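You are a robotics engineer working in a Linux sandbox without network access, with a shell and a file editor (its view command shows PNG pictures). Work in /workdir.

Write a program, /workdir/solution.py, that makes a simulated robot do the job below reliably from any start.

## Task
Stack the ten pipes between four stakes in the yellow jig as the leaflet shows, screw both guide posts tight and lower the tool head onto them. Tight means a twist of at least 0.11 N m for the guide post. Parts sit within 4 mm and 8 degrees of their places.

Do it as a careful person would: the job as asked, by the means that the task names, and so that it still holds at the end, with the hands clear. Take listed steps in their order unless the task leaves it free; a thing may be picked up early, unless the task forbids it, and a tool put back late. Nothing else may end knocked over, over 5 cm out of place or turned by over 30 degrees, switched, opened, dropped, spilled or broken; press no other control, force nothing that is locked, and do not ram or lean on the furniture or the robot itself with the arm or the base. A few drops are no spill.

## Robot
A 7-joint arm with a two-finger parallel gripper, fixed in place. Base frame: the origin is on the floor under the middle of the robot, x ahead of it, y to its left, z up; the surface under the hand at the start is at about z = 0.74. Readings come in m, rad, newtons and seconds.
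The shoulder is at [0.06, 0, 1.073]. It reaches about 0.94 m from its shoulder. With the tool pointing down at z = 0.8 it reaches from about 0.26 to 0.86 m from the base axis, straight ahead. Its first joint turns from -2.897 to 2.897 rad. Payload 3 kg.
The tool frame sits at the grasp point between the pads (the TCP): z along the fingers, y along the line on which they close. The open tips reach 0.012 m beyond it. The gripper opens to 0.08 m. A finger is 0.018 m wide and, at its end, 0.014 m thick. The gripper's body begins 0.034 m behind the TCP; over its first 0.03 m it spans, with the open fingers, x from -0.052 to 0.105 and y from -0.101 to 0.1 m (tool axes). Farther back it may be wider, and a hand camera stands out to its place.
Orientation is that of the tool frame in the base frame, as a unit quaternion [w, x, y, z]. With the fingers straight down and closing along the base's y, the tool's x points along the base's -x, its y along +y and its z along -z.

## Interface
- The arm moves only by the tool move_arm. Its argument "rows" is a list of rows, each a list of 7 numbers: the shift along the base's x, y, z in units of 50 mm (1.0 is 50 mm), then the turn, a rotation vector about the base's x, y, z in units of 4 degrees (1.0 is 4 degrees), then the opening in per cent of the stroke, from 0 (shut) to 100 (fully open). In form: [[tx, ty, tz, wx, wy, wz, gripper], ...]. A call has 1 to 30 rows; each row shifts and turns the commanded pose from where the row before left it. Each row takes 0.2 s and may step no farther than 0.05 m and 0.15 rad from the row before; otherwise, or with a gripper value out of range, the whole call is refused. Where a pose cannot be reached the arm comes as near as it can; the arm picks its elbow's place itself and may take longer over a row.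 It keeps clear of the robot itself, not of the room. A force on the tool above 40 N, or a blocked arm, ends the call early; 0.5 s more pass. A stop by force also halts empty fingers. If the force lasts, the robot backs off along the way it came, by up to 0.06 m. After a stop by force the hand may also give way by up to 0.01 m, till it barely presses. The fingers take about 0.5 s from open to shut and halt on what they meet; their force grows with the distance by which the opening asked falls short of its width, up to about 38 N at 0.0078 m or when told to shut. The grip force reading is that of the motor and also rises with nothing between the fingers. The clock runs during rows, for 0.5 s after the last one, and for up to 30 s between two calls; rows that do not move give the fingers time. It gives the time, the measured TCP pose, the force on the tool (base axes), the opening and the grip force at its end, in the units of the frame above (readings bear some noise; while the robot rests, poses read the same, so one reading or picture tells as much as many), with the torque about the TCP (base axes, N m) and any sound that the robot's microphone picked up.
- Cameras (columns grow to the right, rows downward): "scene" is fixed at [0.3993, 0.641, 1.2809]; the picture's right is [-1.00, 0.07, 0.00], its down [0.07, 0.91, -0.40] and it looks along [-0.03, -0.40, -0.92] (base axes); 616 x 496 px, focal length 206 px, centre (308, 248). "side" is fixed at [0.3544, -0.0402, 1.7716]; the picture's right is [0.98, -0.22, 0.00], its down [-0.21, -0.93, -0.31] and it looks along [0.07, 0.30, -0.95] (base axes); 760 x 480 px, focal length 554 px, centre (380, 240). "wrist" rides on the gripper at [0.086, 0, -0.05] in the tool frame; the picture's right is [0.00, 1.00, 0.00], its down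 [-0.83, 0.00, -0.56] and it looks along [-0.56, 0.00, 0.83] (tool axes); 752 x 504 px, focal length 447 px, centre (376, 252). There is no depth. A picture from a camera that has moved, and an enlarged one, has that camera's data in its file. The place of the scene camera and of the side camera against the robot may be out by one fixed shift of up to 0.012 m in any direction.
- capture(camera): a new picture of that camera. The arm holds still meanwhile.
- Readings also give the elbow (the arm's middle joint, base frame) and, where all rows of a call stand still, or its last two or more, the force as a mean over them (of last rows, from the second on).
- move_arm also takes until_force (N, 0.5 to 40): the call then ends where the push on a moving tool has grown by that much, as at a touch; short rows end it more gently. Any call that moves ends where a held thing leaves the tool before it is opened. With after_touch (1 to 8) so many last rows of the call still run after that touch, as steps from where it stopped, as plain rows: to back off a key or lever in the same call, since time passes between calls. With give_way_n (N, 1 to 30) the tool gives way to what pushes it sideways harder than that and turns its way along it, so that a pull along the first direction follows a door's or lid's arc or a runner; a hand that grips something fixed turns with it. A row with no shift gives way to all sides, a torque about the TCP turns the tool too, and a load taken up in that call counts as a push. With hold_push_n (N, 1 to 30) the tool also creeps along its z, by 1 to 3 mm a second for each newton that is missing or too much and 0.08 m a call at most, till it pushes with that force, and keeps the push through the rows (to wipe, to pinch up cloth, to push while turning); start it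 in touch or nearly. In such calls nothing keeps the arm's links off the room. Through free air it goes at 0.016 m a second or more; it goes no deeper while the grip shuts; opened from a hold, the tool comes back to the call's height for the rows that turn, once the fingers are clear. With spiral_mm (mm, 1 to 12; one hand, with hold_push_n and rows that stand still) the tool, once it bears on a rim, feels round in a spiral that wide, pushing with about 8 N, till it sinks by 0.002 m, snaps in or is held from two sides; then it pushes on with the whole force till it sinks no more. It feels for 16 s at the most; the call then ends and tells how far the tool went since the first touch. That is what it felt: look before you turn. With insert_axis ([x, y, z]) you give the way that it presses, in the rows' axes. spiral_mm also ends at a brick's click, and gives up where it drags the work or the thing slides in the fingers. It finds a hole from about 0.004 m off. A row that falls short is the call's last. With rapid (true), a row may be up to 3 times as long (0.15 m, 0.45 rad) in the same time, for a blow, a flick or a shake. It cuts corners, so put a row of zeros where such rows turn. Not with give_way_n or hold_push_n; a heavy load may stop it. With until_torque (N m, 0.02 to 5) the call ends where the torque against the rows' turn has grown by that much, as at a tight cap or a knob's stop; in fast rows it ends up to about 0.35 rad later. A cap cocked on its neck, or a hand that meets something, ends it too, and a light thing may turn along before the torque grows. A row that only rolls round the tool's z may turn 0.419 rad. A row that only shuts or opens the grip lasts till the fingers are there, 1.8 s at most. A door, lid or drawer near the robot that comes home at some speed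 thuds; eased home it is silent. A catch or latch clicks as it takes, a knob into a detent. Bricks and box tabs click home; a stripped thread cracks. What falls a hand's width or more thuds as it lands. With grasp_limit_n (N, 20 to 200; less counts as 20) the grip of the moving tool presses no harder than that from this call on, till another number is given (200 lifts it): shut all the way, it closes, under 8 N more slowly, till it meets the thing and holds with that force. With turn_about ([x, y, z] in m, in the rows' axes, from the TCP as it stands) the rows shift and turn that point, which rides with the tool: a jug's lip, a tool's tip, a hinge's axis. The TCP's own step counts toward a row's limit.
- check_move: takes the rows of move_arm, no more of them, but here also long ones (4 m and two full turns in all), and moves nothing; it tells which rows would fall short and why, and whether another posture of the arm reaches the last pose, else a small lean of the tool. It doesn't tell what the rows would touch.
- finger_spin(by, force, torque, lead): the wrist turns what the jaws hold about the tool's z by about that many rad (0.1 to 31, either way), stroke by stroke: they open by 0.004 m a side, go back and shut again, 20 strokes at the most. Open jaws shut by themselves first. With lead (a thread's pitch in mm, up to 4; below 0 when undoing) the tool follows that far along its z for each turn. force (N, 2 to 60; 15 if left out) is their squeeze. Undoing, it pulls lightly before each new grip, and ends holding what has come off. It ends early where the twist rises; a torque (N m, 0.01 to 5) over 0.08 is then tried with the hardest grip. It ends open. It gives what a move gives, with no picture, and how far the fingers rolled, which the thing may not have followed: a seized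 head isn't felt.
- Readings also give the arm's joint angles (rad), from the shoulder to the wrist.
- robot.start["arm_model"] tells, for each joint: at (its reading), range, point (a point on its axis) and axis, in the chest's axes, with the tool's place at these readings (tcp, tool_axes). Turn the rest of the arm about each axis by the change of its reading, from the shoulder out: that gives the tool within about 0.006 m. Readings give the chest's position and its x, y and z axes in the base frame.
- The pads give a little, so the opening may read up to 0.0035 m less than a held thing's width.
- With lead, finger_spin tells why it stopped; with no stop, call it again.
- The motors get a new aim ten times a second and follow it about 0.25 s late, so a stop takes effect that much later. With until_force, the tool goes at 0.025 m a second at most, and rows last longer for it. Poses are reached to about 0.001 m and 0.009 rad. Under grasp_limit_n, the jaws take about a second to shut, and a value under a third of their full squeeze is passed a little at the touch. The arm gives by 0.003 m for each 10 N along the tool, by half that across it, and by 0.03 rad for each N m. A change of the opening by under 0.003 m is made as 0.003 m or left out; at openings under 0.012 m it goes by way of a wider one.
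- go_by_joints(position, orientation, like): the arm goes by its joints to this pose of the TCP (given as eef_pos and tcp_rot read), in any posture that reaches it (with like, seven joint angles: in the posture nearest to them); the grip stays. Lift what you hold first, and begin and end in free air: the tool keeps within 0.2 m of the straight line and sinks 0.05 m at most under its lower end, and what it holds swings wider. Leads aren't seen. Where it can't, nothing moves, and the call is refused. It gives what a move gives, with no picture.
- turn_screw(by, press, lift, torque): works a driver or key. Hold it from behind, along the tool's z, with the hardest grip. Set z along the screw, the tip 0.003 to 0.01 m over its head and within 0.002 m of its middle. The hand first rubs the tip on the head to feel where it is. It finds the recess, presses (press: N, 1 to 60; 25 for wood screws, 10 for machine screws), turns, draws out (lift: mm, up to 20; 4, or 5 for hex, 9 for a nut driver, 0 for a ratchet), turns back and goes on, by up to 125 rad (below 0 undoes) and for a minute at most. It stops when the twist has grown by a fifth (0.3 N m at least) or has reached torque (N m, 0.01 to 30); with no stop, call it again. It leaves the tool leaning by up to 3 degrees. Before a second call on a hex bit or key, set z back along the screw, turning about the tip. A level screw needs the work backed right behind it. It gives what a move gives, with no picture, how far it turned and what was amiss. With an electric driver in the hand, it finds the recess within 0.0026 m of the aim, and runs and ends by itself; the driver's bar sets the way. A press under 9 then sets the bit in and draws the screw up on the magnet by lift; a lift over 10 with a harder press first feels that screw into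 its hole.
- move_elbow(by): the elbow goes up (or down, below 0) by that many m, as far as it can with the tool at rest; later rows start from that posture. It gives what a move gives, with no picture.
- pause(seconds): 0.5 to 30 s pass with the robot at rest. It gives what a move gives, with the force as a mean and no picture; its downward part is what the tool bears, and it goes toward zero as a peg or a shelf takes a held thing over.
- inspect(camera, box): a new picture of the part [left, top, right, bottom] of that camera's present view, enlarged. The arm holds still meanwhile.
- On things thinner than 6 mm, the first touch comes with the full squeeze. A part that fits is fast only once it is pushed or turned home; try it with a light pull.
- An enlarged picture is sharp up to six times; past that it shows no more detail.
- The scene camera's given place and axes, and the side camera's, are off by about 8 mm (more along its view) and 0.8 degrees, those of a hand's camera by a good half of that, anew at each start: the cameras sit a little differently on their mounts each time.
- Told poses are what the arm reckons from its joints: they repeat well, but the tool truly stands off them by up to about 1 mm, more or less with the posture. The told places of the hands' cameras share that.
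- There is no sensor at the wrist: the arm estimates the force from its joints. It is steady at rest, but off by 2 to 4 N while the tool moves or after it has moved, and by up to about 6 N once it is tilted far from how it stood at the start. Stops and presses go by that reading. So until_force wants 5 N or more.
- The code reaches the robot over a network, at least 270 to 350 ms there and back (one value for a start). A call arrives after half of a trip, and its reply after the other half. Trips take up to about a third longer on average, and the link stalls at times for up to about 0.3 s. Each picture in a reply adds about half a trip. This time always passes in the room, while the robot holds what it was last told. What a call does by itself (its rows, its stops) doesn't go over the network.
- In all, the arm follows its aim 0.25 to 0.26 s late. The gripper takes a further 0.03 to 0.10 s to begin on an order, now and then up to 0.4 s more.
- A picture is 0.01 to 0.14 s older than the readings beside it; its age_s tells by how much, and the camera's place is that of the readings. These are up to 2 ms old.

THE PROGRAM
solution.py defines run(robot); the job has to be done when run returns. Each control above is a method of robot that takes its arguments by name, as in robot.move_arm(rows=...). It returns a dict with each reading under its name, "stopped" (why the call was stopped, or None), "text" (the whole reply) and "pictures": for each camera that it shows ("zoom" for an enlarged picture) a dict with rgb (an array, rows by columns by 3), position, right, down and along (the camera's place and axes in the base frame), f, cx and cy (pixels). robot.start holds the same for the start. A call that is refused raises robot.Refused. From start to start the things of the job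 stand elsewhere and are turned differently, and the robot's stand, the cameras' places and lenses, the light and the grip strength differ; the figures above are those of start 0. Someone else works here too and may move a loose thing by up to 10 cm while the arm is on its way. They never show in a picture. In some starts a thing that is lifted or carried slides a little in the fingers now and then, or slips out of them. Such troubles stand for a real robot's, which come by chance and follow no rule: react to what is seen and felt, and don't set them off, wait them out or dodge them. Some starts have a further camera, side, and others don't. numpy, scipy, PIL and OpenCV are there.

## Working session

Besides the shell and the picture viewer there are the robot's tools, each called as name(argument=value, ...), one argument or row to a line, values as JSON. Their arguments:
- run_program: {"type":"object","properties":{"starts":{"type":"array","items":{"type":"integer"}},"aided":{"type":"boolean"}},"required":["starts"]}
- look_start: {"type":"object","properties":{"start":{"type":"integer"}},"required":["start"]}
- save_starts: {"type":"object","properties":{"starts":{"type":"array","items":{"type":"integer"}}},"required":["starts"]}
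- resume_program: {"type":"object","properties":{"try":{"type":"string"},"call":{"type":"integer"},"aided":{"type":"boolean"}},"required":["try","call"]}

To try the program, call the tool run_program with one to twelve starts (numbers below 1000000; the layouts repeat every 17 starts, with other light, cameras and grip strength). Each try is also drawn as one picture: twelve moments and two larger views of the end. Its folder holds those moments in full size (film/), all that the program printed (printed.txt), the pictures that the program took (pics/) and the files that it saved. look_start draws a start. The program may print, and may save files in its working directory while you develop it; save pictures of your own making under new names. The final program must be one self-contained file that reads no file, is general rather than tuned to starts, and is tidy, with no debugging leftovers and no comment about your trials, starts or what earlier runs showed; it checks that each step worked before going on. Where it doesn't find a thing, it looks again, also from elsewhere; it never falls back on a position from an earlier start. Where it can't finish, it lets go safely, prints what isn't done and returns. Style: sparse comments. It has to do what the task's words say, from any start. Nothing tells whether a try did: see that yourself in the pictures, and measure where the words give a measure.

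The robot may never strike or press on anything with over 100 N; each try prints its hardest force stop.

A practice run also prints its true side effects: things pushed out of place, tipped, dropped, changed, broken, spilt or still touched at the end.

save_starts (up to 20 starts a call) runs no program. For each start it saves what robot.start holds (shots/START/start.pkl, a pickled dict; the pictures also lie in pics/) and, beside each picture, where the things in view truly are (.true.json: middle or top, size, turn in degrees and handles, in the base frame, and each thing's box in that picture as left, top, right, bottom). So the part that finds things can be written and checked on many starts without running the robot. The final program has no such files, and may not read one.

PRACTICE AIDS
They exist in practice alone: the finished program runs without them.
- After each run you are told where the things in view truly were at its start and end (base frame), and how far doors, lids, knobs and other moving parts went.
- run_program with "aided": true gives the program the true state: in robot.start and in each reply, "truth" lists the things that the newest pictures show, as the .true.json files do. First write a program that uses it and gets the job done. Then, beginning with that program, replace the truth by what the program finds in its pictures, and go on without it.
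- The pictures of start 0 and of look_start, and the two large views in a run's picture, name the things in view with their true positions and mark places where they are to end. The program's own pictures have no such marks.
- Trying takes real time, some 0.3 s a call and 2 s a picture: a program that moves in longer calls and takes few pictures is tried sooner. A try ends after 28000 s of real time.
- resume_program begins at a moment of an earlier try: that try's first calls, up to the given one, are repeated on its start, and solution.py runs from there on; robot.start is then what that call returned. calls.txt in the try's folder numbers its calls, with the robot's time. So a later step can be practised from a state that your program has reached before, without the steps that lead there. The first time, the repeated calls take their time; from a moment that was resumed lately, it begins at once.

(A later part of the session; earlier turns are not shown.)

```bash
cd /workdir && ls && wc -l src/*.py && cat src/a_geom.py src/b_kit.py
```

```text
build.py
cal.pkl
cal003.npy
colstat.py
data.py
dev.py
dimfit.py
drops.py
dump.py
ed.py
exp2.py
exp_full.py
exp_tip.py
exp_tq.py
lib0.py
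lib1.py
m1.py
m2.py
m3.py
m4.py
meas.py
mock.py
offs.py
par.sh
pics
rep.py
runs
sheet.py
shots
show.py
solution.py
src
start0
t1.py
t2.py
t3.py
t_all.py
t_bias.py
t_cal.py
t_case.py
t_col.py
t_confirm.py
t_cover.py
t_dims.py
t_hand.py
t_head.py
t_held.py
t_inhand.py
t_leaf.py
t_leaf2.py
t_leaf3.py
t_lost.py
t_map.py
t_mask.py
t_mouth.py
t_one.py
t_plan.py
t_search.py
t_true.py
t_wb.py
t_width.py
tail.py
v
  192 src/a_geom.py
  129 src/b_kit.py
  319 src/c_vision.py
  152 src/d_arm.py
  275 src/e_plan.py
  445 src/f_job.py
 1512 total
"""Builds the pipe stack in the yellow jig: stakes, pipes 4-3-2-1, guide posts, tool head."""
import re
from collections import Counter, namedtuple
from contextlib import suppress
from functools import lru_cache
from itertools import product

import cv2
import numpy as np
from scipy.sparse.csgraph import dijkstra
from scipy.spatial.transform import Rotation

X, Y, Z = np.eye(3)
DEG = np.pi / 180
TABLE = 0.74
SHOULDER = np.array([0.06, 0, 1.073])


class Trouble(Exception):
    """The job can't be finished."""


class Upset(Exception):
    """A step went wrong; the bench has to be looked over before going on."""


# ---------------------------------------------------------------- geometry

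def unit(v):
    return v / np.maximum(np.linalg.norm(v, axis=-1, keepdims=True), 1e-9)


def dot(a, b):
    return np.einsum("...i,...i", a, b)


def angle(a, b):
    return np.arccos(np.clip(dot(unit(a), unit(b)), -1, 1))


def pose(shift=(0, 0, 0), turn=(0, 0, 0)):
    """4x4 poses from shifts and rotation vectors, one or many."""
    shift, turn = np.broadcast_arrays(np.asarray(shift, float), np.asarray(turn, float))
    T = np.zeros(shift.shape[:-1] + (4, 4))
    T[..., :3, :3] = Rotation.from_rotvec(turn.reshape(-1, 3).copy()).as_matrix().reshape(shift.shape + (3,))
    T[..., :3, 3], T[..., 3, 3] = shift, 1
    return T


def origin(T):
    return T[..., :3, 3]


def axis(T, k=2):
    return T[..., :3, k]


def rotated(T, v):
    return v @ np.swapaxes(T[..., :3, :3], -1, -2)


def placed(T, points):
    return rotated(T, points) + (origin(T)[..., None, :] if T.ndim > 2 else origin(T))


def shifted(T, by):
    return pose(by) @ T


def turned(T, by, about=None):
    about = origin(T) if about is None else about
    return pose(about, by) @ pose(-about) @ T


def swing(a, b):
    """The shortest rotation vector that takes direction a to b."""
    return unit(np.cross(a, b) + 1e-7 * X) * angle(a, b)[..., None]


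def turn_between(A, B):
    return Rotation.from_matrix(B[:3, :3] @ A[:3, :3].T).as_rotvec()


def steps(low, high, step):
    return np.linspace(low, high, int(np.ceil((high - low) / step - 1e-6)) + 1)


def grid(*ranges):
    return np.stack(np.meshgrid(*ranges, indexing="ij"), -1).reshape(-1, len(ranges))


# ---------------------------------------------------------------- shapes

PLAIN, YELLOW, BLUE, STEEL, BLACK, RED, WHITE = range(7)
Solid = namedtuple("Solid", "centre half radius tint bore drawn")


def box(centre, size, tint=PLAIN, drawn=True):
    return Solid(np.array(centre, float), np.array(size) / 2, 0, tint, 0, drawn)


def rod(low, high, width, tint=PLAIN, at=(0, 0), bore=0, drawn=True):
    half = np.array([width, width, high - low]) / 2
    return Solid(np.array([*at, (low + high) / 2]), half, width / 2, tint, bore / 2, drawn)


def edge_samples(solid, spacing):
    """Rows of point, tangent, the two faces' normals, outline radius and tint."""
    def along(half):
        count = max(2, round(2 * half / spacing))
        return (2 * (np.arange(count) + 0.5) / count - 1) * half

    def row(point, tangent, first, second, radius=0):
        return [*(solid.centre + point), *tangent, *first, *second, radius, solid.tint]

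    half, rows = solid.half, []
    if solid.radius:
        rows += [row(z * Z, side * Z, 0 * Z, 0 * Z, solid.radius) for side in (1, -1) for z in along(half[2])]
        for a in np.arange(20) * np.pi / 10:
            out = np.cos(a) * X + np.sin(a) * Y
            for cap in (Z, -Z):
                rows.append(row(solid.radius * out + half * cap, np.cross(Z, out), cap, out))
                if solid.bore:
                    rows.append(row(solid.bore * out + half * cap, np.cross(Z, out), cap, cap))
    else:
        for run, first, second in ((X, Y, Z), (Y, Z, X), (Z, X, Y)):
            for a, b in grid((1, -1), (1, -1)):
                corner = half * (a * first + b * second)
                rows += [row(corner + s * run, run, a * first, b * second) for s in along(half @ run)]
    return rows


class Shape:
    """A rigid thing made of boxes and of rods along its z."""

    def __init__(self, solids, spacing=0.005):
        self.solids = solids
        self.centres = np.array([s.centre for s in solids])
        self.halves = np.array([s.half for s in solids])
        self.radii = np.array([s.radius for s in solids])
        self.low, self.high = (self.centres - self.halves).min(0), (self.centres + self.halves).max(0)
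        rows = np.array([r for s in solids if s.drawn for r in edge_samples(s, spacing)]).reshape(-1, 14)
        lifted = rows[:, :3] + rows[:, 12:13] * Y + 2e-4 * (rows[:, 6:9] + rows[:, 9:12])
        self.edges = rows[self.distance(lifted) > -1e-4]

    def distance(self, points):
        q = abs(points[..., None, :] - self.centres) - self.halves
        a, b, up = q[..., 0] + self.radii, q[..., 1] + self.radii, q[..., 2]
        side = np.hypot(np.maximum(a, 0), np.maximum(b, 0)) + np.minimum(np.maximum(a, b), 0) - self.radii
        return (np.hypot(np.maximum(side, 0), np.maximum(up, 0)) + np.minimum(np.maximum(side, up), 0)).min(-1)

    def surface(self, spacing):
        """Points spread over the faces."""
        points = []
        for s in self.solids:
            block = grid(*(steps(-h, h, spacing) for h in s.half))
            block = block[(abs(block) > s.half - 1e-6).any(1)]
            if s.radius:
                block[:, :2] *= s.radius / np.maximum(np.hypot(block[:, 0], block[:, 1]), s.radius)[:, None]
            points.append(block + s.centre)
        points = np.concatenate(points)
        return points[self.distance(points) > -1e-3]

    def outline(self, T, eye, pick=slice(None)):
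        """The edges at pose(s) T as an eye sees them: points, outward normals, weights, which are rims, tints."""
        rows = self.edges[pick]
        point, tangent, first, second, radius = rows[:, :3], rows[:, 3:6], rows[:, 6:9], rows[:, 9:12], rows[:, 12]
        sight = dot(np.swapaxes(T[..., :3, :3], -1, -2), (eye - origin(T))[..., None, :])[..., None, :] - point
        across = np.cross(tangent, sight)
        gap = np.maximum(np.sqrt(dot(across, across)), 0.02)
        normal = across * (np.where(dot(across, first + second) < 0, -1, 1) / gap)[..., None]
        front, back = dot(sight, first) > 0, dot(sight, second) > 0
        weight = (front | back | (radius > 0)) * gap / np.sqrt(dot(sight, sight))
        point = point + normal * (radius * (1 + (radius / gap) ** 2 / 2))[..., None]
        return placed(T, point), rotated(T, normal), weight, (front ^ back) | (radius > 0), rows[:, 13].astype(int)


class Thing:
    def __init__(self, shape, T, kind=None):
        self.shape, self.pose, self.kind = shape, T, kind

    def reaches_into(self, low, high):
        middle = placed(self.pose, (self.shape.low + self.shape.high) / 2)
        half = abs(self.pose[:3, :3]) @ (self.shape.high - self.shape.low) / 2
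        return (middle - half < high).all() and (middle + half > low).all()

    def distance(self, points, cap=0.03):
        local = placed(np.linalg.inv(self.pose), points)
        near = ((local > self.shape.low - cap) & (local < self.shape.high + cap)).all(-1)
        gap = np.full(near.shape, cap)
        gap[near] = np.minimum(self.shape.distance(local[near]), cap)
        return gap
# ---------------------------------------------------------------- the hand

DOWN = pose(turn=np.pi * Y)
SIDES = (1, -1)
HAND_BODY = Shape([
    box((0, 0, -0.045), (0.042, 0.202, 0.022)),
    box((0, 0, -0.076), (0.064, 0.202, 0.048)),
    box((-0.04, 0, -0.075), (0.024, 0.036, 0.05)),
    box((0.068, 0, -0.068), (0.074, 0.05, 0.054)),
    rod(-0.2, -0.1, 0.1)], 0.1).surface(0.01)


@lru_cache(None)
def hand_points(opening):
    """Points on the hand in the tool frame, and the extra room that each of them wants."""
    fingers = Shape([box((0, side * (opening / 2 + thick / 2), z), (wide, thick, 0.024)) for side in SIDES
                     for wide, thick, z in ((0.018, 0.014, 0), (0.021, 0.026, -0.024))], 0.1).surface(0.006)
    return np.r_[fingers, HAND_BODY], np.repeat([0, 0.003], [len(fingers), len(HAND_BODY)])


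def backed(T, by):
    return T @ pose(-np.multiply.outer(by, Z))


# ---------------------------------------------------------------- the kit

Grasp = namedtuple("Grasp", "pose width opening cost exact")


def grasps(width, alongs, pitches, cost=0.0, exact=True, gaps=(0.006,)):
    """Tool poses in a part's frame, closing along its y. Only exact ones show the part well enough to seat it."""
    made = []
    for along, pitch, depth, gap in grid(alongs, np.array(pitches) * DEG, (0, 0.004, 0.007, 0.01), gaps):
        corner = 0.012 * abs(np.sin(pitch)) + 0.009 * abs(np.cos(pitch))
        if depth == 0 or (width < 0.04 and abs(pitch) > 40 * DEG and depth < corner - 0.0043):
            T = pose((-depth * np.sign(pitch), 0, along)) @ DOWN @ pose(turn=-pitch * Y)
            made.append(Grasp(T, width, width + 2 * gap, cost + 80 * depth + 400 * (gaps[0] - gap), exact))
    return made


def directions(step, lowest):
    """Poses whose z axes cover the sky down to that far from the zenith."""
    return pose(turn=[tilt * (np.cos(a) * X + np.sin(a) * Y) for tilt in steps(0, lowest * DEG, step * DEG)
                      for a in steps(0, 2 * np.pi, step * DEG / (np.sin(tilt) + 1e-3))[1:]])


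class Kind:
    """A sort of part: how it looks, how it can lie and how it can be held.

    scores are the agreements that find such a part, and that confirm one; sag is how far it can slide in the grip."""

    def __init__(self, name, count, solids, tint, girth, scores, holds, guesses, twins, lying, slide=0.004, sag=0.0):
        self.name, self.count, self.shape, self.tint, self.girth = name, count, Shape(solids), tint, girth
        self.sure, self.likely = scores
        self.guesses, self.twins, self.lying, self.slide = guesses, twins, lying, slide
        self.sag, self.round = sag, len(twins) > 2
        self.long_axis = 2 if self.round else 1
        self.wobble = np.array([5, 5, 0 if self.round else 5])
        self.reach = min(girth / 4, 0.006)
        self.skin = self.shape.surface(0.008)
        self.core = np.outer(np.linspace(self.shape.low[2], self.shape.high[2], 12)[1:-1], Z)
        self.grasps = [g for g in holds if self.shape.distance(
            placed(backed(g.pose, steps(0, 0.03, 0.01)), hand_points(g.opening)[0])).min() > 0.0015]


SPINS = pose(turn=np.outer(np.r_[steps(-165, 180, 15), 7, -7, 22, -22, 26, -26], DEG * Z))
EITHER_END = np.r_[SPINS, pose(turn=np.pi * X) @ SPINS]
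END_TO_END = pose(turn=np.pi / 2 * Y) @ pose(turn=np.pi / 2 * Z)
TOP_DOWN, TIGHT = (0, 6, 12, 18, 25, 32), (0.006, 0.003)


def flat(height):
    return [pose(height * Z, np.pi / 2 * Y)]


STAKE = Kind(
    "stake", 4, [rod(-0.0357, 0.0357, 0.0118, BLUE), rod(-0.0375, 0.0375, 0.008, BLUE, drawn=False)],
    BLUE, 0.012, (0.33, 0.22),
    grasps(0.012, [0.0125], TOP_DOWN) + grasps(0.012, [0.0235], TOP_DOWN, 0.8)
    + grasps(0.012, (0.028, 0.02, 0.012, 0.004), (42, 48, 55), 0.5, gaps=TIGHT)
    + grasps(0.012, (0, 0.012, 0.022), (90, 70, -70, -90), 0.5, False, TIGHT)
    + grasps(0.012, [0.03], (90, 70, -70, -90), 2.5, False, TIGHT)
    + [Grasp(pose((-depth, aside, 0)) @ END_TO_END, 0.075, 0.08, 1 + 400 * depth + 200 * abs(aside), False)
       for depth, aside in grid((0.007, 0.0088, 0.0105), (0, 0.004, -0.004, 0.007, -0.007))],
    directions(12, 90), EITHER_END, flat(0.006), slide=0.02, sag=0.027)
PIPE = Kind(
    "pipe", 10, [rod(-0.0697, 0.0697, 0.0335, STEEL, bore=0.026)], STEEL, 0.034, (0.33, 0.21),
    [Grasp(pose((-0.0045, 0, along)) @ DOWN @ pose(turn=-np.pi / 2 * Y), 0.0337, 0.0337 + 2 * gap,
           60 * abs(along + 0.004) + 400 * (0.006 - gap), True)
     for along, gap in grid((-0.004, 0.004, -0.012, 0.016, -0.024), TIGHT)]
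    + grasps(0.0337, (0.04, 0.058), (0, 25, 48, 70, 90, -90), 2, False),
    directions(12, 90), EITHER_END, flat(0.017), slide=0.035)
POST = Kind(
    "guide post", 2, [rod(-0.1285, -0.1175, 0.01), rod(-0.1175, 0.0393, 0.0158), rod(-0.014, 0.014, 0.0236, BLACK),
                      rod(0.0393, 0.067, 0.01), rod(0.067, 0.0705, 0.005, drawn=False)],
    BLACK, 0.024, (0.3, 0.19),
    grasps(0.016, [0.0395], TOP_DOWN)
    + grasps(0.024, [0], (55, 60, 66, 73), 0.5, gaps=TIGHT)
    + grasps(0.016, [0.036], (42, 50), 3, gaps=TIGHT)
    + grasps(0.024, [0], (90, -70, -90), 0.8, False, TIGHT)
    + grasps(0.016, (-0.03, -0.045, -0.06), (90, 72, -72, -90), 0.5, False, TIGHT),
    directions(5, 115), SPINS, flat(0.012), sag=0.027)
HEAD_RESTS = [pose(height * Z, turn * DEG * Y) for height, turn in ((0.065, 0), (0.024, 90), (0.022, 180))]
HEAD_ANGLES = grid(steps(9, 180, 9), steps(-45, 45, 15), steps(30, 360, 30))
HEAD = Kind(
    "tool head", 1, [box((0, 0, 0), (0.0443, 0.0587, 0.0424), RED), box((0, 0, -0.026), (0.0178, 0.226, 0.0074)),
                     box((0, 0, -0.0328), (0.05, 0.056, 0.004)), box((0, 0, -0.05), (0.041, 0.04, 0.03), BLACK),
                     *(rod(-0.0294, -0.0164, 0.024, at=(0, side * 0.124), bore=0.0113) for side in SIDES)],
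    RED, 0.055, (0.38, 0.35), grasps(0.06, [0.006], steps(-140, 140, 10), gaps=(0.01,)),
    pose(turn=Rotation.from_euler("ZXY", HEAD_ANGLES * DEG).as_rotvec()),
    pose(turn=[0 * Z, np.pi * Z]), HEAD_RESTS)
KINDS = PIPE, STAKE, HEAD, POST

# The jig's frame: x along its plate, y away from the robot, z = 0 on top of the plate.
PLATE = 0.01
JIG = Shape([box((0, 0, -PLATE / 2), (0.2995, 0.1497, PLATE), YELLOW),
             *(rod(0, 0.0217, 0.03, at=(side * 0.124, 0), bore=0.01) for side in SIDES),
             *(rod(0, 0.0217, 0.024, YELLOW, at=at, bore=0.012) for at in grid((0.083, -0.083), (0.045, -0.045))),
             *(box((0, side * 0.045, 0.013), (0.14, 0.02, 0.026), drawn=False) for side in SIDES),
             *(box(at, (0.012, 0.02, 0.0316), drawn=False) for at in grid((0, 0.0387, -0.0387), (0.045, -0.045), [0.0158]))],
            0.008)
BEVEL = Shape([box((0, 0, 0.006), (0.2975, 0.1477, 0.012))], 1)
LEAFLET = Shape([box((0, 0, 0.1485), (0.42, 0.001, 0.297), WHITE)], 0.02)
LEAFLET_ROOM, BACKDROP = (Shape([box((0, 0.054, 0.15), (wide, 0.12, 0.34))], 1) for wide in (0.45, 0.8))
LEAN = pose(turn=-30 * DEG * X)
CLUTTER = Shape([box((0, 0.44, 0.1), (1.6, 0.4, 0.2)), box((-0.8, 0, 0.1), (0.38, 0.8, 0.2))], 1)
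SOCKET = Shape([box((0, 0, 0.003), (0.04, 0.065, 0.006), drawn=False), rod(0, 0.0245, 0.024)])
CRADLE = Shape([box((side * 0.045, 0, high / 2), (wide, long, high)) for side in SIDES
                for wide, long, high in ((0.026, 0.064, 0.0065), (0.021, 0.034, 0.025))], 0.1)
```

```bash
cd /workdir && cat src/c_vision.py
```

```text
# ---------------------------------------------------------------- vision

PAINT, RAIL = np.array([1, 0.81]), np.array([0.89, 0.85, 0.765])


def ramp(value, low, high):
    return np.clip((value - low) / (high - low), 0, 1)


def tints(rgb):
    """How well each pixel matches each tint; rgb is balanced on the jig."""
    r, g, b = np.moveaxis(rgb + 0.03, -1, 0)
    light, warm, rosy, sandy = (r + g + b) / 3, np.log(r / b), np.log(r / g), np.log(g / b)
    purple = rosy - sandy
    return np.stack([
        np.ones_like(r),
        ramp(sandy, 0.55, 0.8) * ramp(rosy, 0.5, 0.36),
        ramp(-warm, 0.42, 0.72) * ramp(b - r, 0.13, 0.25),
        ramp(warm, -0.1, 0) * ramp(warm, 0.45, 0.3) * ramp(light, 0.7, 0.55) * (0.5 + 0.5 * ramp(purple, 0.0, 0.08)),
        ramp(light, 0.36, 0.22) * ramp(warm, 0.62, 0.45) * ramp(warm, -0.12, 0) * ramp(purple, 0.16, 0.08),
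        ramp(rosy - np.maximum(sandy, 0), 0.2, 0.45),
        ramp(b, 0.55, 0.75)], -1)


class Camera:
    """What is learnt about a camera: the error of its mount and its gain for each colour."""

    def __init__(self):
        self.mount, self.light = np.zeros(6), np.full(3, 190, np.float32)


class View:
    def __init__(self, picture, camera, rows=None):
        self.camera, self.rgb, self.f = camera, picture["rgb"], picture["f"]
        self.centre = np.array([picture["cx"], picture["cy"]]) - 0.5
        self.size = np.array([self.rgb.shape[1], rows or self.rgb.shape[0]])
        axes = np.stack([picture["right"], picture["down"], picture["along"]], 1)
        self.told = pose(picture["position"], Rotation.from_matrix(axes).as_rotvec())
        smooth = cv2.GaussianBlur(self.rgb.astype(np.float32), (0, 0), 0.7) / camera.light
        self.colour, self.tints = np.sqrt(smooth + 0.02), (255 * tints(smooth)).astype(np.uint8)

    @property
    def pose(self):
        return self.told @ pose(self.camera.mount[:3], self.camera.mount[3:])

    def pixels(self, points):
        local = placed(np.linalg.inv(self.pose), points)
        return local[..., :2] * self.f / np.maximum(local[..., 2:], 1e-3) + self.centre

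    def shows(self, pixels, margin=2):
        return ((pixels > margin) & (pixels < self.size - 1 - margin)).all(-1)

    def on_level(self, pixels, z):
        T = self.pose
        rays = rotated(T, np.c_[(pixels - self.centre) / self.f, np.ones(len(pixels))])
        return origin(T) + rays * (z - T[2, 3]) / np.minimum(rays[:, 2:], -1e-3)

    def colours(self, pixels):
        return cv2.remap(self.colour, pixels.astype(np.float32), None, cv2.INTER_LINEAR, None, cv2.BORDER_REPLICATE)

    def matches(self, pixels, tint):
        nearest = np.clip(np.rint(pixels), 0, self.size - 1).astype(int)
        return self.tints[nearest[..., 1], nearest[..., 0], tint] / 255


def in_sight(view, thing, others):
    """Which of the thing's edge points the picture can show."""
    eye = origin(view.pose)
    points, _, weight, _, _ = thing.shape.outline(thing.pose, eye)
    keep = (weight > 0) & view.shows(view.pixels(points))
    way = 0.003 + 0.17 * np.linspace(0, 1, 36)[:, None] ** 1.5
    lines = points[keep, None] + unit(eye - points[keep])[:, None] * way
    keep[keep] = np.min([t.distance(lines, 0.0).min(1) for t in (thing, *others)], 0) > -4e-4
    return keep


def agreement(views, shape, poses, reach, picks=None):
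    """For each pose, up to 1: how well the pictures show the shape's colours, and its edges within reach."""
    total, count = 0, 8
    for view, pick in zip(views, picks or [slice(None, None, min(len(shape.edges) // 40, 7) | 1)] * len(views)):
        if not view.shows(view.pixels(origin(poses)), -150).any():
            continue
        points, normal, weight, rim, tint = shape.outline(poses, origin(view.pose), pick)
        if not len(tint):
            continue
        pixels = view.pixels(points)
        across = view.pixels(points + normal * max(reach, 1e-4)) - pixels
        across += unit(across) * np.maximum(2.5 - np.linalg.norm(across, axis=-1, keepdims=True), 0)
        along = across[..., ::-1] * (1, -1)
        over, beside = (np.tanh(np.linalg.norm(view.colours(pixels + way) - view.colours(pixels - way), axis=-1) / 0.12)
                        for way in (across, along))
        inner, outer = view.matches(pixels - across, tint), view.matches(pixels + across, tint)
        match = np.where(rim, inner * (1 - 0.3 * outer * (tint != PLAIN)), np.maximum(inner, outer))
        weight = weight * view.shows(pixels - across)
        total = total + (weight * match * (over - 0.8 * beside + 0.15 * (tint != PLAIN))).sum(1)
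        count = count + weight.sum(1)
    return total / count + np.zeros(len(poses))


def settle(views, thing, sigma, frame, widest=0.005):
    """Moves the thing, by a random search, to the pose nearby that agrees best with the pictures."""
    rng, start = np.random.default_rng(0), np.linalg.inv(frame) @ thing.pose
    mean, spread = np.zeros(6), np.diag(np.square(sigma))
    for reach in np.geomspace(widest, 0.0015, 8):
        tries = np.r_[[mean], rng.multivariate_normal(mean, spread, 160)]
        scores = agreement(views, thing.shape, frame @ pose(tries[:, :3], tries[:, 3:]) @ start, reach)
        best = tries[np.argsort(-scores)[:16]]
        mean, spread = best.mean(0), 0.3 * spread + 0.7 * np.cov(best.T)
    thing.pose = frame @ pose(mean[:3], mean[3:]) @ start


def edge_offsets(view, shape, T, reach, keep):
    """How far outward of each edge point the picture has its edge, in pixels (or 0.5 mm, if that is more)."""
    points, normal, weight, rim, tint = shape.outline(T, origin(view.pose), keep)
    scale = np.minimum(view.f / np.linalg.norm(points - origin(view.pose), axis=1), 2000)
    s = steps(-reach - 1.5, reach + 1.5, 0.5)
    pixels = view.pixels(points[:, None] + normal[:, None] * (s / scale[:, None])[..., None])
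    colour, match = view.colours(pixels), view.matches(pixels, tint[:, None])
    slope = np.linalg.norm(colour[:, 2:] - colour[:, :-2], axis=-1)
    before, at, after = slope[:, 1:-3], slope[:, 2:-2], slope[:, 3:-1]
    tinted = np.where((rim & (tint != PLAIN))[:, None], match[:, :-6] * (1 - 0.7 * match[:, 6:]), 1)
    merit = (at >= before) * (at > after) * np.sqrt(at) * (0.15 + tinted) * np.exp(-0.5 * (s[3:-3] / reach) ** 2)
    k = np.arange(len(points)), merit.argmax(1)
    offset = s[3:-3][k[1]] + 0.25 * (before[k] - after[k]) / np.minimum(before[k] - 2 * at[k] + after[k], -1e-6)
    found = (merit[k] > 0) & (at[k] > 0.02)
    weight = weight * view.shows(pixels[:, len(s) // 2]) * min(1, 30 / len(points))
    return points, normal * scale[:, None], rim, np.where(found, offset, 99.0), weight


def align(views, thing, sigma, frame, others=(), reaches=(6, 4, 3, 2), calibrate=False):
    """Fits the thing's edges to the pictures, with calibrate the camera's mount too, and returns the agreement.

    sigma says how far it may shift along and turn about the frame's axes. Its outline may look a bit thin or fat."""
    start, camera = np.linalg.inv(frame) @ thing.pose, views[0].camera
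    prior = 1 / np.maximum(np.r_[sigma, np.repeat([0.006, 0.012], 3) * calibrate, 1], 1e-7) ** 2
    x, keeps = np.zeros(13), [in_sight(view, thing, others) for view in views]
    if not np.any(keeps):
        return 0.0
    for reach in reaches:
        rows = []
        for view, keep in zip(views, keeps):
            if keep.any():
                points, normal, rim, offset, weight = edge_offsets(view, thing.shape, thing.pose, reach, keep)
                own, cameras = (np.c_[normal @ F[:3, :3], np.cross(points - origin(F), normal) @ F[:3, :3]]
                                for F in (frame, view.pose))
                rows.append(np.c_[own, -cameras, rim, offset - rim * x[12], weight])
        rows = np.concatenate(rows)
        J, offset, weight, step = rows[:, :13], rows[:, 13], rows[:, 14], np.zeros(13)
        for spread in np.geomspace(reach, max(0.7, reach / 5), 6):
            w = weight / (1 + ((offset - J @ step) / spread) ** 2) ** 2
            step = np.linalg.solve(J.T * w @ J + np.diag(prior), J.T @ (w * offset) - prior * x)
        x += step
        thing.pose = frame @ pose(x[:3], x[3:6]) @ start
        camera.mount = camera.mount + step[6:12] * calibrate
    return agreement(views, thing.shape, thing.pose[None], 0.002, keeps)[0]


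def spread(shift, turn):
    return np.r_[shift * np.ones(3), turn * np.ones(3) * DEG]


def grounded(part, others):
    """Puts a stake that has been fitted a little into the table, or the jig's plate, flat on it."""
    under = np.array([[*origin(part.pose)[:2], TABLE + 0.001]])
    floor = TABLE + BEVEL.high[2] * any(other.shape is BEVEL and other.distance(under) < 0 for other in others)
    if part.kind is STAKE and part.pose[2, 3] < floor + 0.0068:
        level = turned(part.pose, swing(axis(part.pose), axis(part.pose) * (1, 1, 0)))
        part.pose = shifted(level, (floor + 0.006 - part.pose[2, 3]) * Z)
    return part


def socket_of(part):
    return Thing(SOCKET, pose((*placed(part.pose, part.shape.low * Z)[:2], TABLE)))


def askew(T):
    """Parts mostly stand or lie level: this much agreement is taken off for a slant."""
    return 0.2 * abs(T[..., 2, 2]) * np.hypot(T[..., 0, 2], T[..., 1, 2])


def fit_at(views, kind, seed, others):
    """The best fit of a part of this kind about the seed point, and its agreement."""
    headings = pose((*seed[:2], TABLE), np.outer(steps(5, 360, 5), DEG * Z))
    guesses = np.concatenate([shifted(kind.guesses, seed), *(headings @ lying for lying in kind.lying)])
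    scores = agreement(views, kind.shape, guesses, kind.reach) - askew(guesses)
    scores[placed(guesses, kind.core)[..., 2].min(1) < TABLE - 0.03] = -1
    fits = []
    while len(fits) < 3 and all(score < kind.sure + 0.1 for score, _ in fits):
        guess = guesses[scores.argmax()]
        in_line = abs(axis(guesses, kind.long_axis) @ axis(guess, kind.long_axis)) > 0.95
        scores[in_line & (axis(guesses) @ axis(guess) > 0.8)] = -1
        part, lean, hiding = Thing(kind.shape, guess, kind), 3, others
        settle(views, part, spread(np.array([kind.reach, kind.reach, kind.slide]), kind.wobble), guess, kind.reach)
        if kind is STAKE and abs(part.pose[2, 2]) > 0.94:
            # Its foot is hidden in a socket.
            part.pose = pose((*origin(part.pose)[:2], TABLE + 0.045))
            lean, hiding = 0.3, [*others, socket_of(part)]
        score = align(views, part, spread(0.004, lean), part.pose, hiding, (8, 5, 3, 2)) - askew(part.pose)
        core = placed(grounded(part, others).pose, kind.core)
        free = core[:, 2].min() > TABLE and all(np.mean(o.distance(core) < 0) < 0.2 for o in others if o.kind)
        fits.append((score * free, part))
    return max(fits, key=lambda fit: fit[0])


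def clues(views, kind, points, known):
    """How much each point looks, in all pictures, like the middle of a part of this kind that isn't known yet."""
    total, count = np.zeros(len(points)), np.full(len(points), 0.5)
    for view in views:
        mask = view.tints[..., kind.tint].astype(np.float32) / 255
        for thing in known:
            if thing.kind and thing.kind.round and view.shows(view.pixels(origin(thing.pose)), -150):
                cv2.fillConvexPoly(mask, cv2.convexHull(view.pixels(placed(thing.pose, thing.kind.skin)).astype(int)), 0)
        size = int(0.6 * kind.girth * view.f * -view.pose[2, 2] / (view.pose[2, 3] - TABLE - 0.04)) | 1
        middles = cv2.blur(mask, (size, size))
        middles = cv2.blur(middles, (size, size)) - 0.6 * cv2.blur(middles, (5 * size, 5 * size))
        pixels = view.pixels(points)
        shown = view.shows(pixels)
        column, row = np.rint(pixels[shown]).astype(int).T
        total[shown] += np.sqrt(np.maximum(middles[row, column], 0))
        count += shown
    return total / count * (count > 2)


def search(views, kind, wanted, frame, half, others):
    """Finds up to so many parts of a kind in a box of the bench."""
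    cell = max(0.004, kind.girth / 6)
    points = placed(frame, grid(*(steps(-h, h, cell) for h in half), steps(kind.girth / 2, 0.2, cell)))
    found, votes = [], None
    for _ in range(2 * wanted + 8):
        known = [*others, *(part for _, part in found)]
        if votes is None:
            votes = clues(views, kind, points, known)
        points, votes = points[votes > 0.25], votes[votes > 0.25]
        if not len(points) or sum(score > kind.sure + 0.05 for score, _ in found) >= wanted:
            break
        near = np.linalg.norm(points - points[votes.argmax()], axis=1) < 0.7 * kind.girth
        seed = np.average(points[near], 0, votes[near] ** 4)
        score, part = fit_at(views, kind, seed, known)
        in_line = [angle(points - origin(view.pose), seed - origin(view.pose)) < 2 * kind.girth for view in views]
        votes *= ~near * (1 - np.mean(in_line, 0))
        if score > kind.sure:
            found.append((score, part))
            points, votes = points[votes > 0], None
    return [part for _, part in sorted(found, key=lambda fit: -fit[0])[:wanted]]


def find_mouth(view, pipe, aside, up):
    """Shifts a pipe to where its near end shows best as a bright ring round a dark bore; returns how well, up to 1."""
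    along = axis(pipe.pose)
    offsets = grid(steps(-0.02, 0.02, 0.0004), steps(-aside, aside, 0.001), steps(-up, up, 0.001))
    shifts = offsets @ np.array([along, unit(np.cross(Z, along)), Z])
    poses, around = shifted(pipe.pose, shifts), axis(SPINS[:24], 0)
    end = np.sign(along @ (origin(view.pose) - origin(pipe.pose))) * PIPE.shape.high[2] * Z
    pixels = [view.pixels(placed(poses, end + radius * around)) for radius in (0.0148, 0.0115, 0.007)]
    ring, lip, bore = (np.log(view.colours(p).sum(-1)) for p in pixels)
    scores = (np.tanh((ring - np.maximum(lip, bore)) / 0.2) * view.shows(pixels[0])).mean(1) - 15 * abs(offsets[:, 2])
    pipe.pose = shifted(pipe.pose, np.average(shifts, 0, np.exp((scores - scores.max()) / 0.03)))
    return scores.max()


def find_in_hand(view, part, tool, width):
    """Fits a held part, which may have slid along the pads, to the picture."""
    def pinched(poses):
        pads = placed(tool, grid((-0.008, 0, 0.008), (width / 2, -width / 2), steps(-0.008, 0.011, 0.004)))
        return abs(part.shape.distance(placed(np.linalg.inv(poses), pads)).min(-1) + 0.0004) < 0.002

    seen = Thing(part.shape, part.pose)
    if part.kind is PIPE and find_mouth(view, seen, 0.001, 0.005) > 0.6:
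        part.pose = seen.pose
        return
    slide, fall = grid(steps(-0.01, 0.01, 0.0005), steps(0, 0.04, 0.001)).T
    poses = shifted(part.pose, np.outer(slide, axis(tool, 0)) - np.outer(fall, Z))
    ends = abs(part.shape.outline(part.pose, origin(view.pose))[1] @ axis(tool, 1)) < 0.8
    scores = agreement([view], part.shape, poses, 0.001, [in_sight(view, part, ()) & ends])
    # One picture can hardly tell a fall from a slide away from the camera; the likelier of the two is taken.
    unlikely = np.where(fall > 0, 0.09 + fall + 30 * abs(slide), 12 * abs(slide))
    part.pose = poses[np.argmax(scores - unlikely + pinched(poses))]
    align([view], part, spread(np.array([0.0007, 0.0007, 0.001]), np.array([0.2, 1.5, 0.2])), tool)


def find_jig(views):
    """The jig's rough pose, from the yellow that the pictures show at the level of its plate, or None."""
    cell = 0.005
    xs, ys = steps(-0.3, 1.0, cell), steps(-0.9, 0.9, cell)
    points = grid(xs, ys, [TABLE + PLATE])
    yellow = np.zeros(len(points), np.float32)
    for view in views:
        pixels = view.pixels(points)
        yellow = np.maximum(yellow, view.matches(pixels, YELLOW) * view.shows(pixels), dtype=np.float32)
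    window, fits = grid(*[steps(-0.2, 0.2, cell)] * 2, [0]), []
    for yaw in steps(0, 177, 3) * DEG:
        beyond = (abs(rotated(pose(turn=-yaw * Z), window)) - JIG.high)[:, :2].max(1)
        template = np.where(beyond < 0, 1, -0.5 * (beyond < 0.03)) / np.sum(beyond < 0)
        match = cv2.filter2D(yellow.reshape(len(xs), -1), -1, template.reshape(81, 81), borderType=cv2.BORDER_CONSTANT)
        fits.append((match.max(), pose(points[match.argmax()], yaw * Z)))
    score, T = max(fits, key=lambda fit: fit[0])
    if score > 0.25:
        return T if axis(T, 1) @ origin(T) > 0 else T @ pose(turn=np.pi * Z)
    return None


def balance(view, jig):
    """The camera's gains: for red and green from the jig's paint, for blue from the pale rails on it."""
    red, green = np.median(view.rgb[view.tints[..., YELLOW] > 128], 0)[:2] / PAINT
    pixels = view.pixels(placed(jig, grid(steps(-0.06, 0.06, 0.003), steps(-0.06, 0.06, 0.003), [0.026])))
    column, row = pixels[view.shows(pixels)].astype(int).T
    middle = view.rgb[row, column] / RAIL
    rail = np.median(middle[middle[:, 2] >= np.percentile(middle[:, 2], 75)], 0)
    return np.array([red, green, green * rail[2] / rail[1]], np.float32)


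def find_leaflet(views, frame):
    """The pose of the leaflet that leans behind the jig, or None."""
    feet = grid(steps(-0.2, 0.2, 0.01), steps(0.15, 0.33, 0.01), [0])
    feet = (frame @ pose(feet[:, None], np.outer(steps(-15, 15, 3), DEG * Z))).reshape(-1, 4, 4)
    foot = feet[agreement(views, LEAFLET, feet @ LEAN, 0.01).argmax()]
    leaflet = Thing(LEAFLET, foot @ LEAN)
    score = align(views, leaflet, np.array([0.005, 0.005, 0, 0, 0, 0.03]), foot, reaches=(10, 6, 4))
    return leaflet.pose if score > 0.52 else None
```

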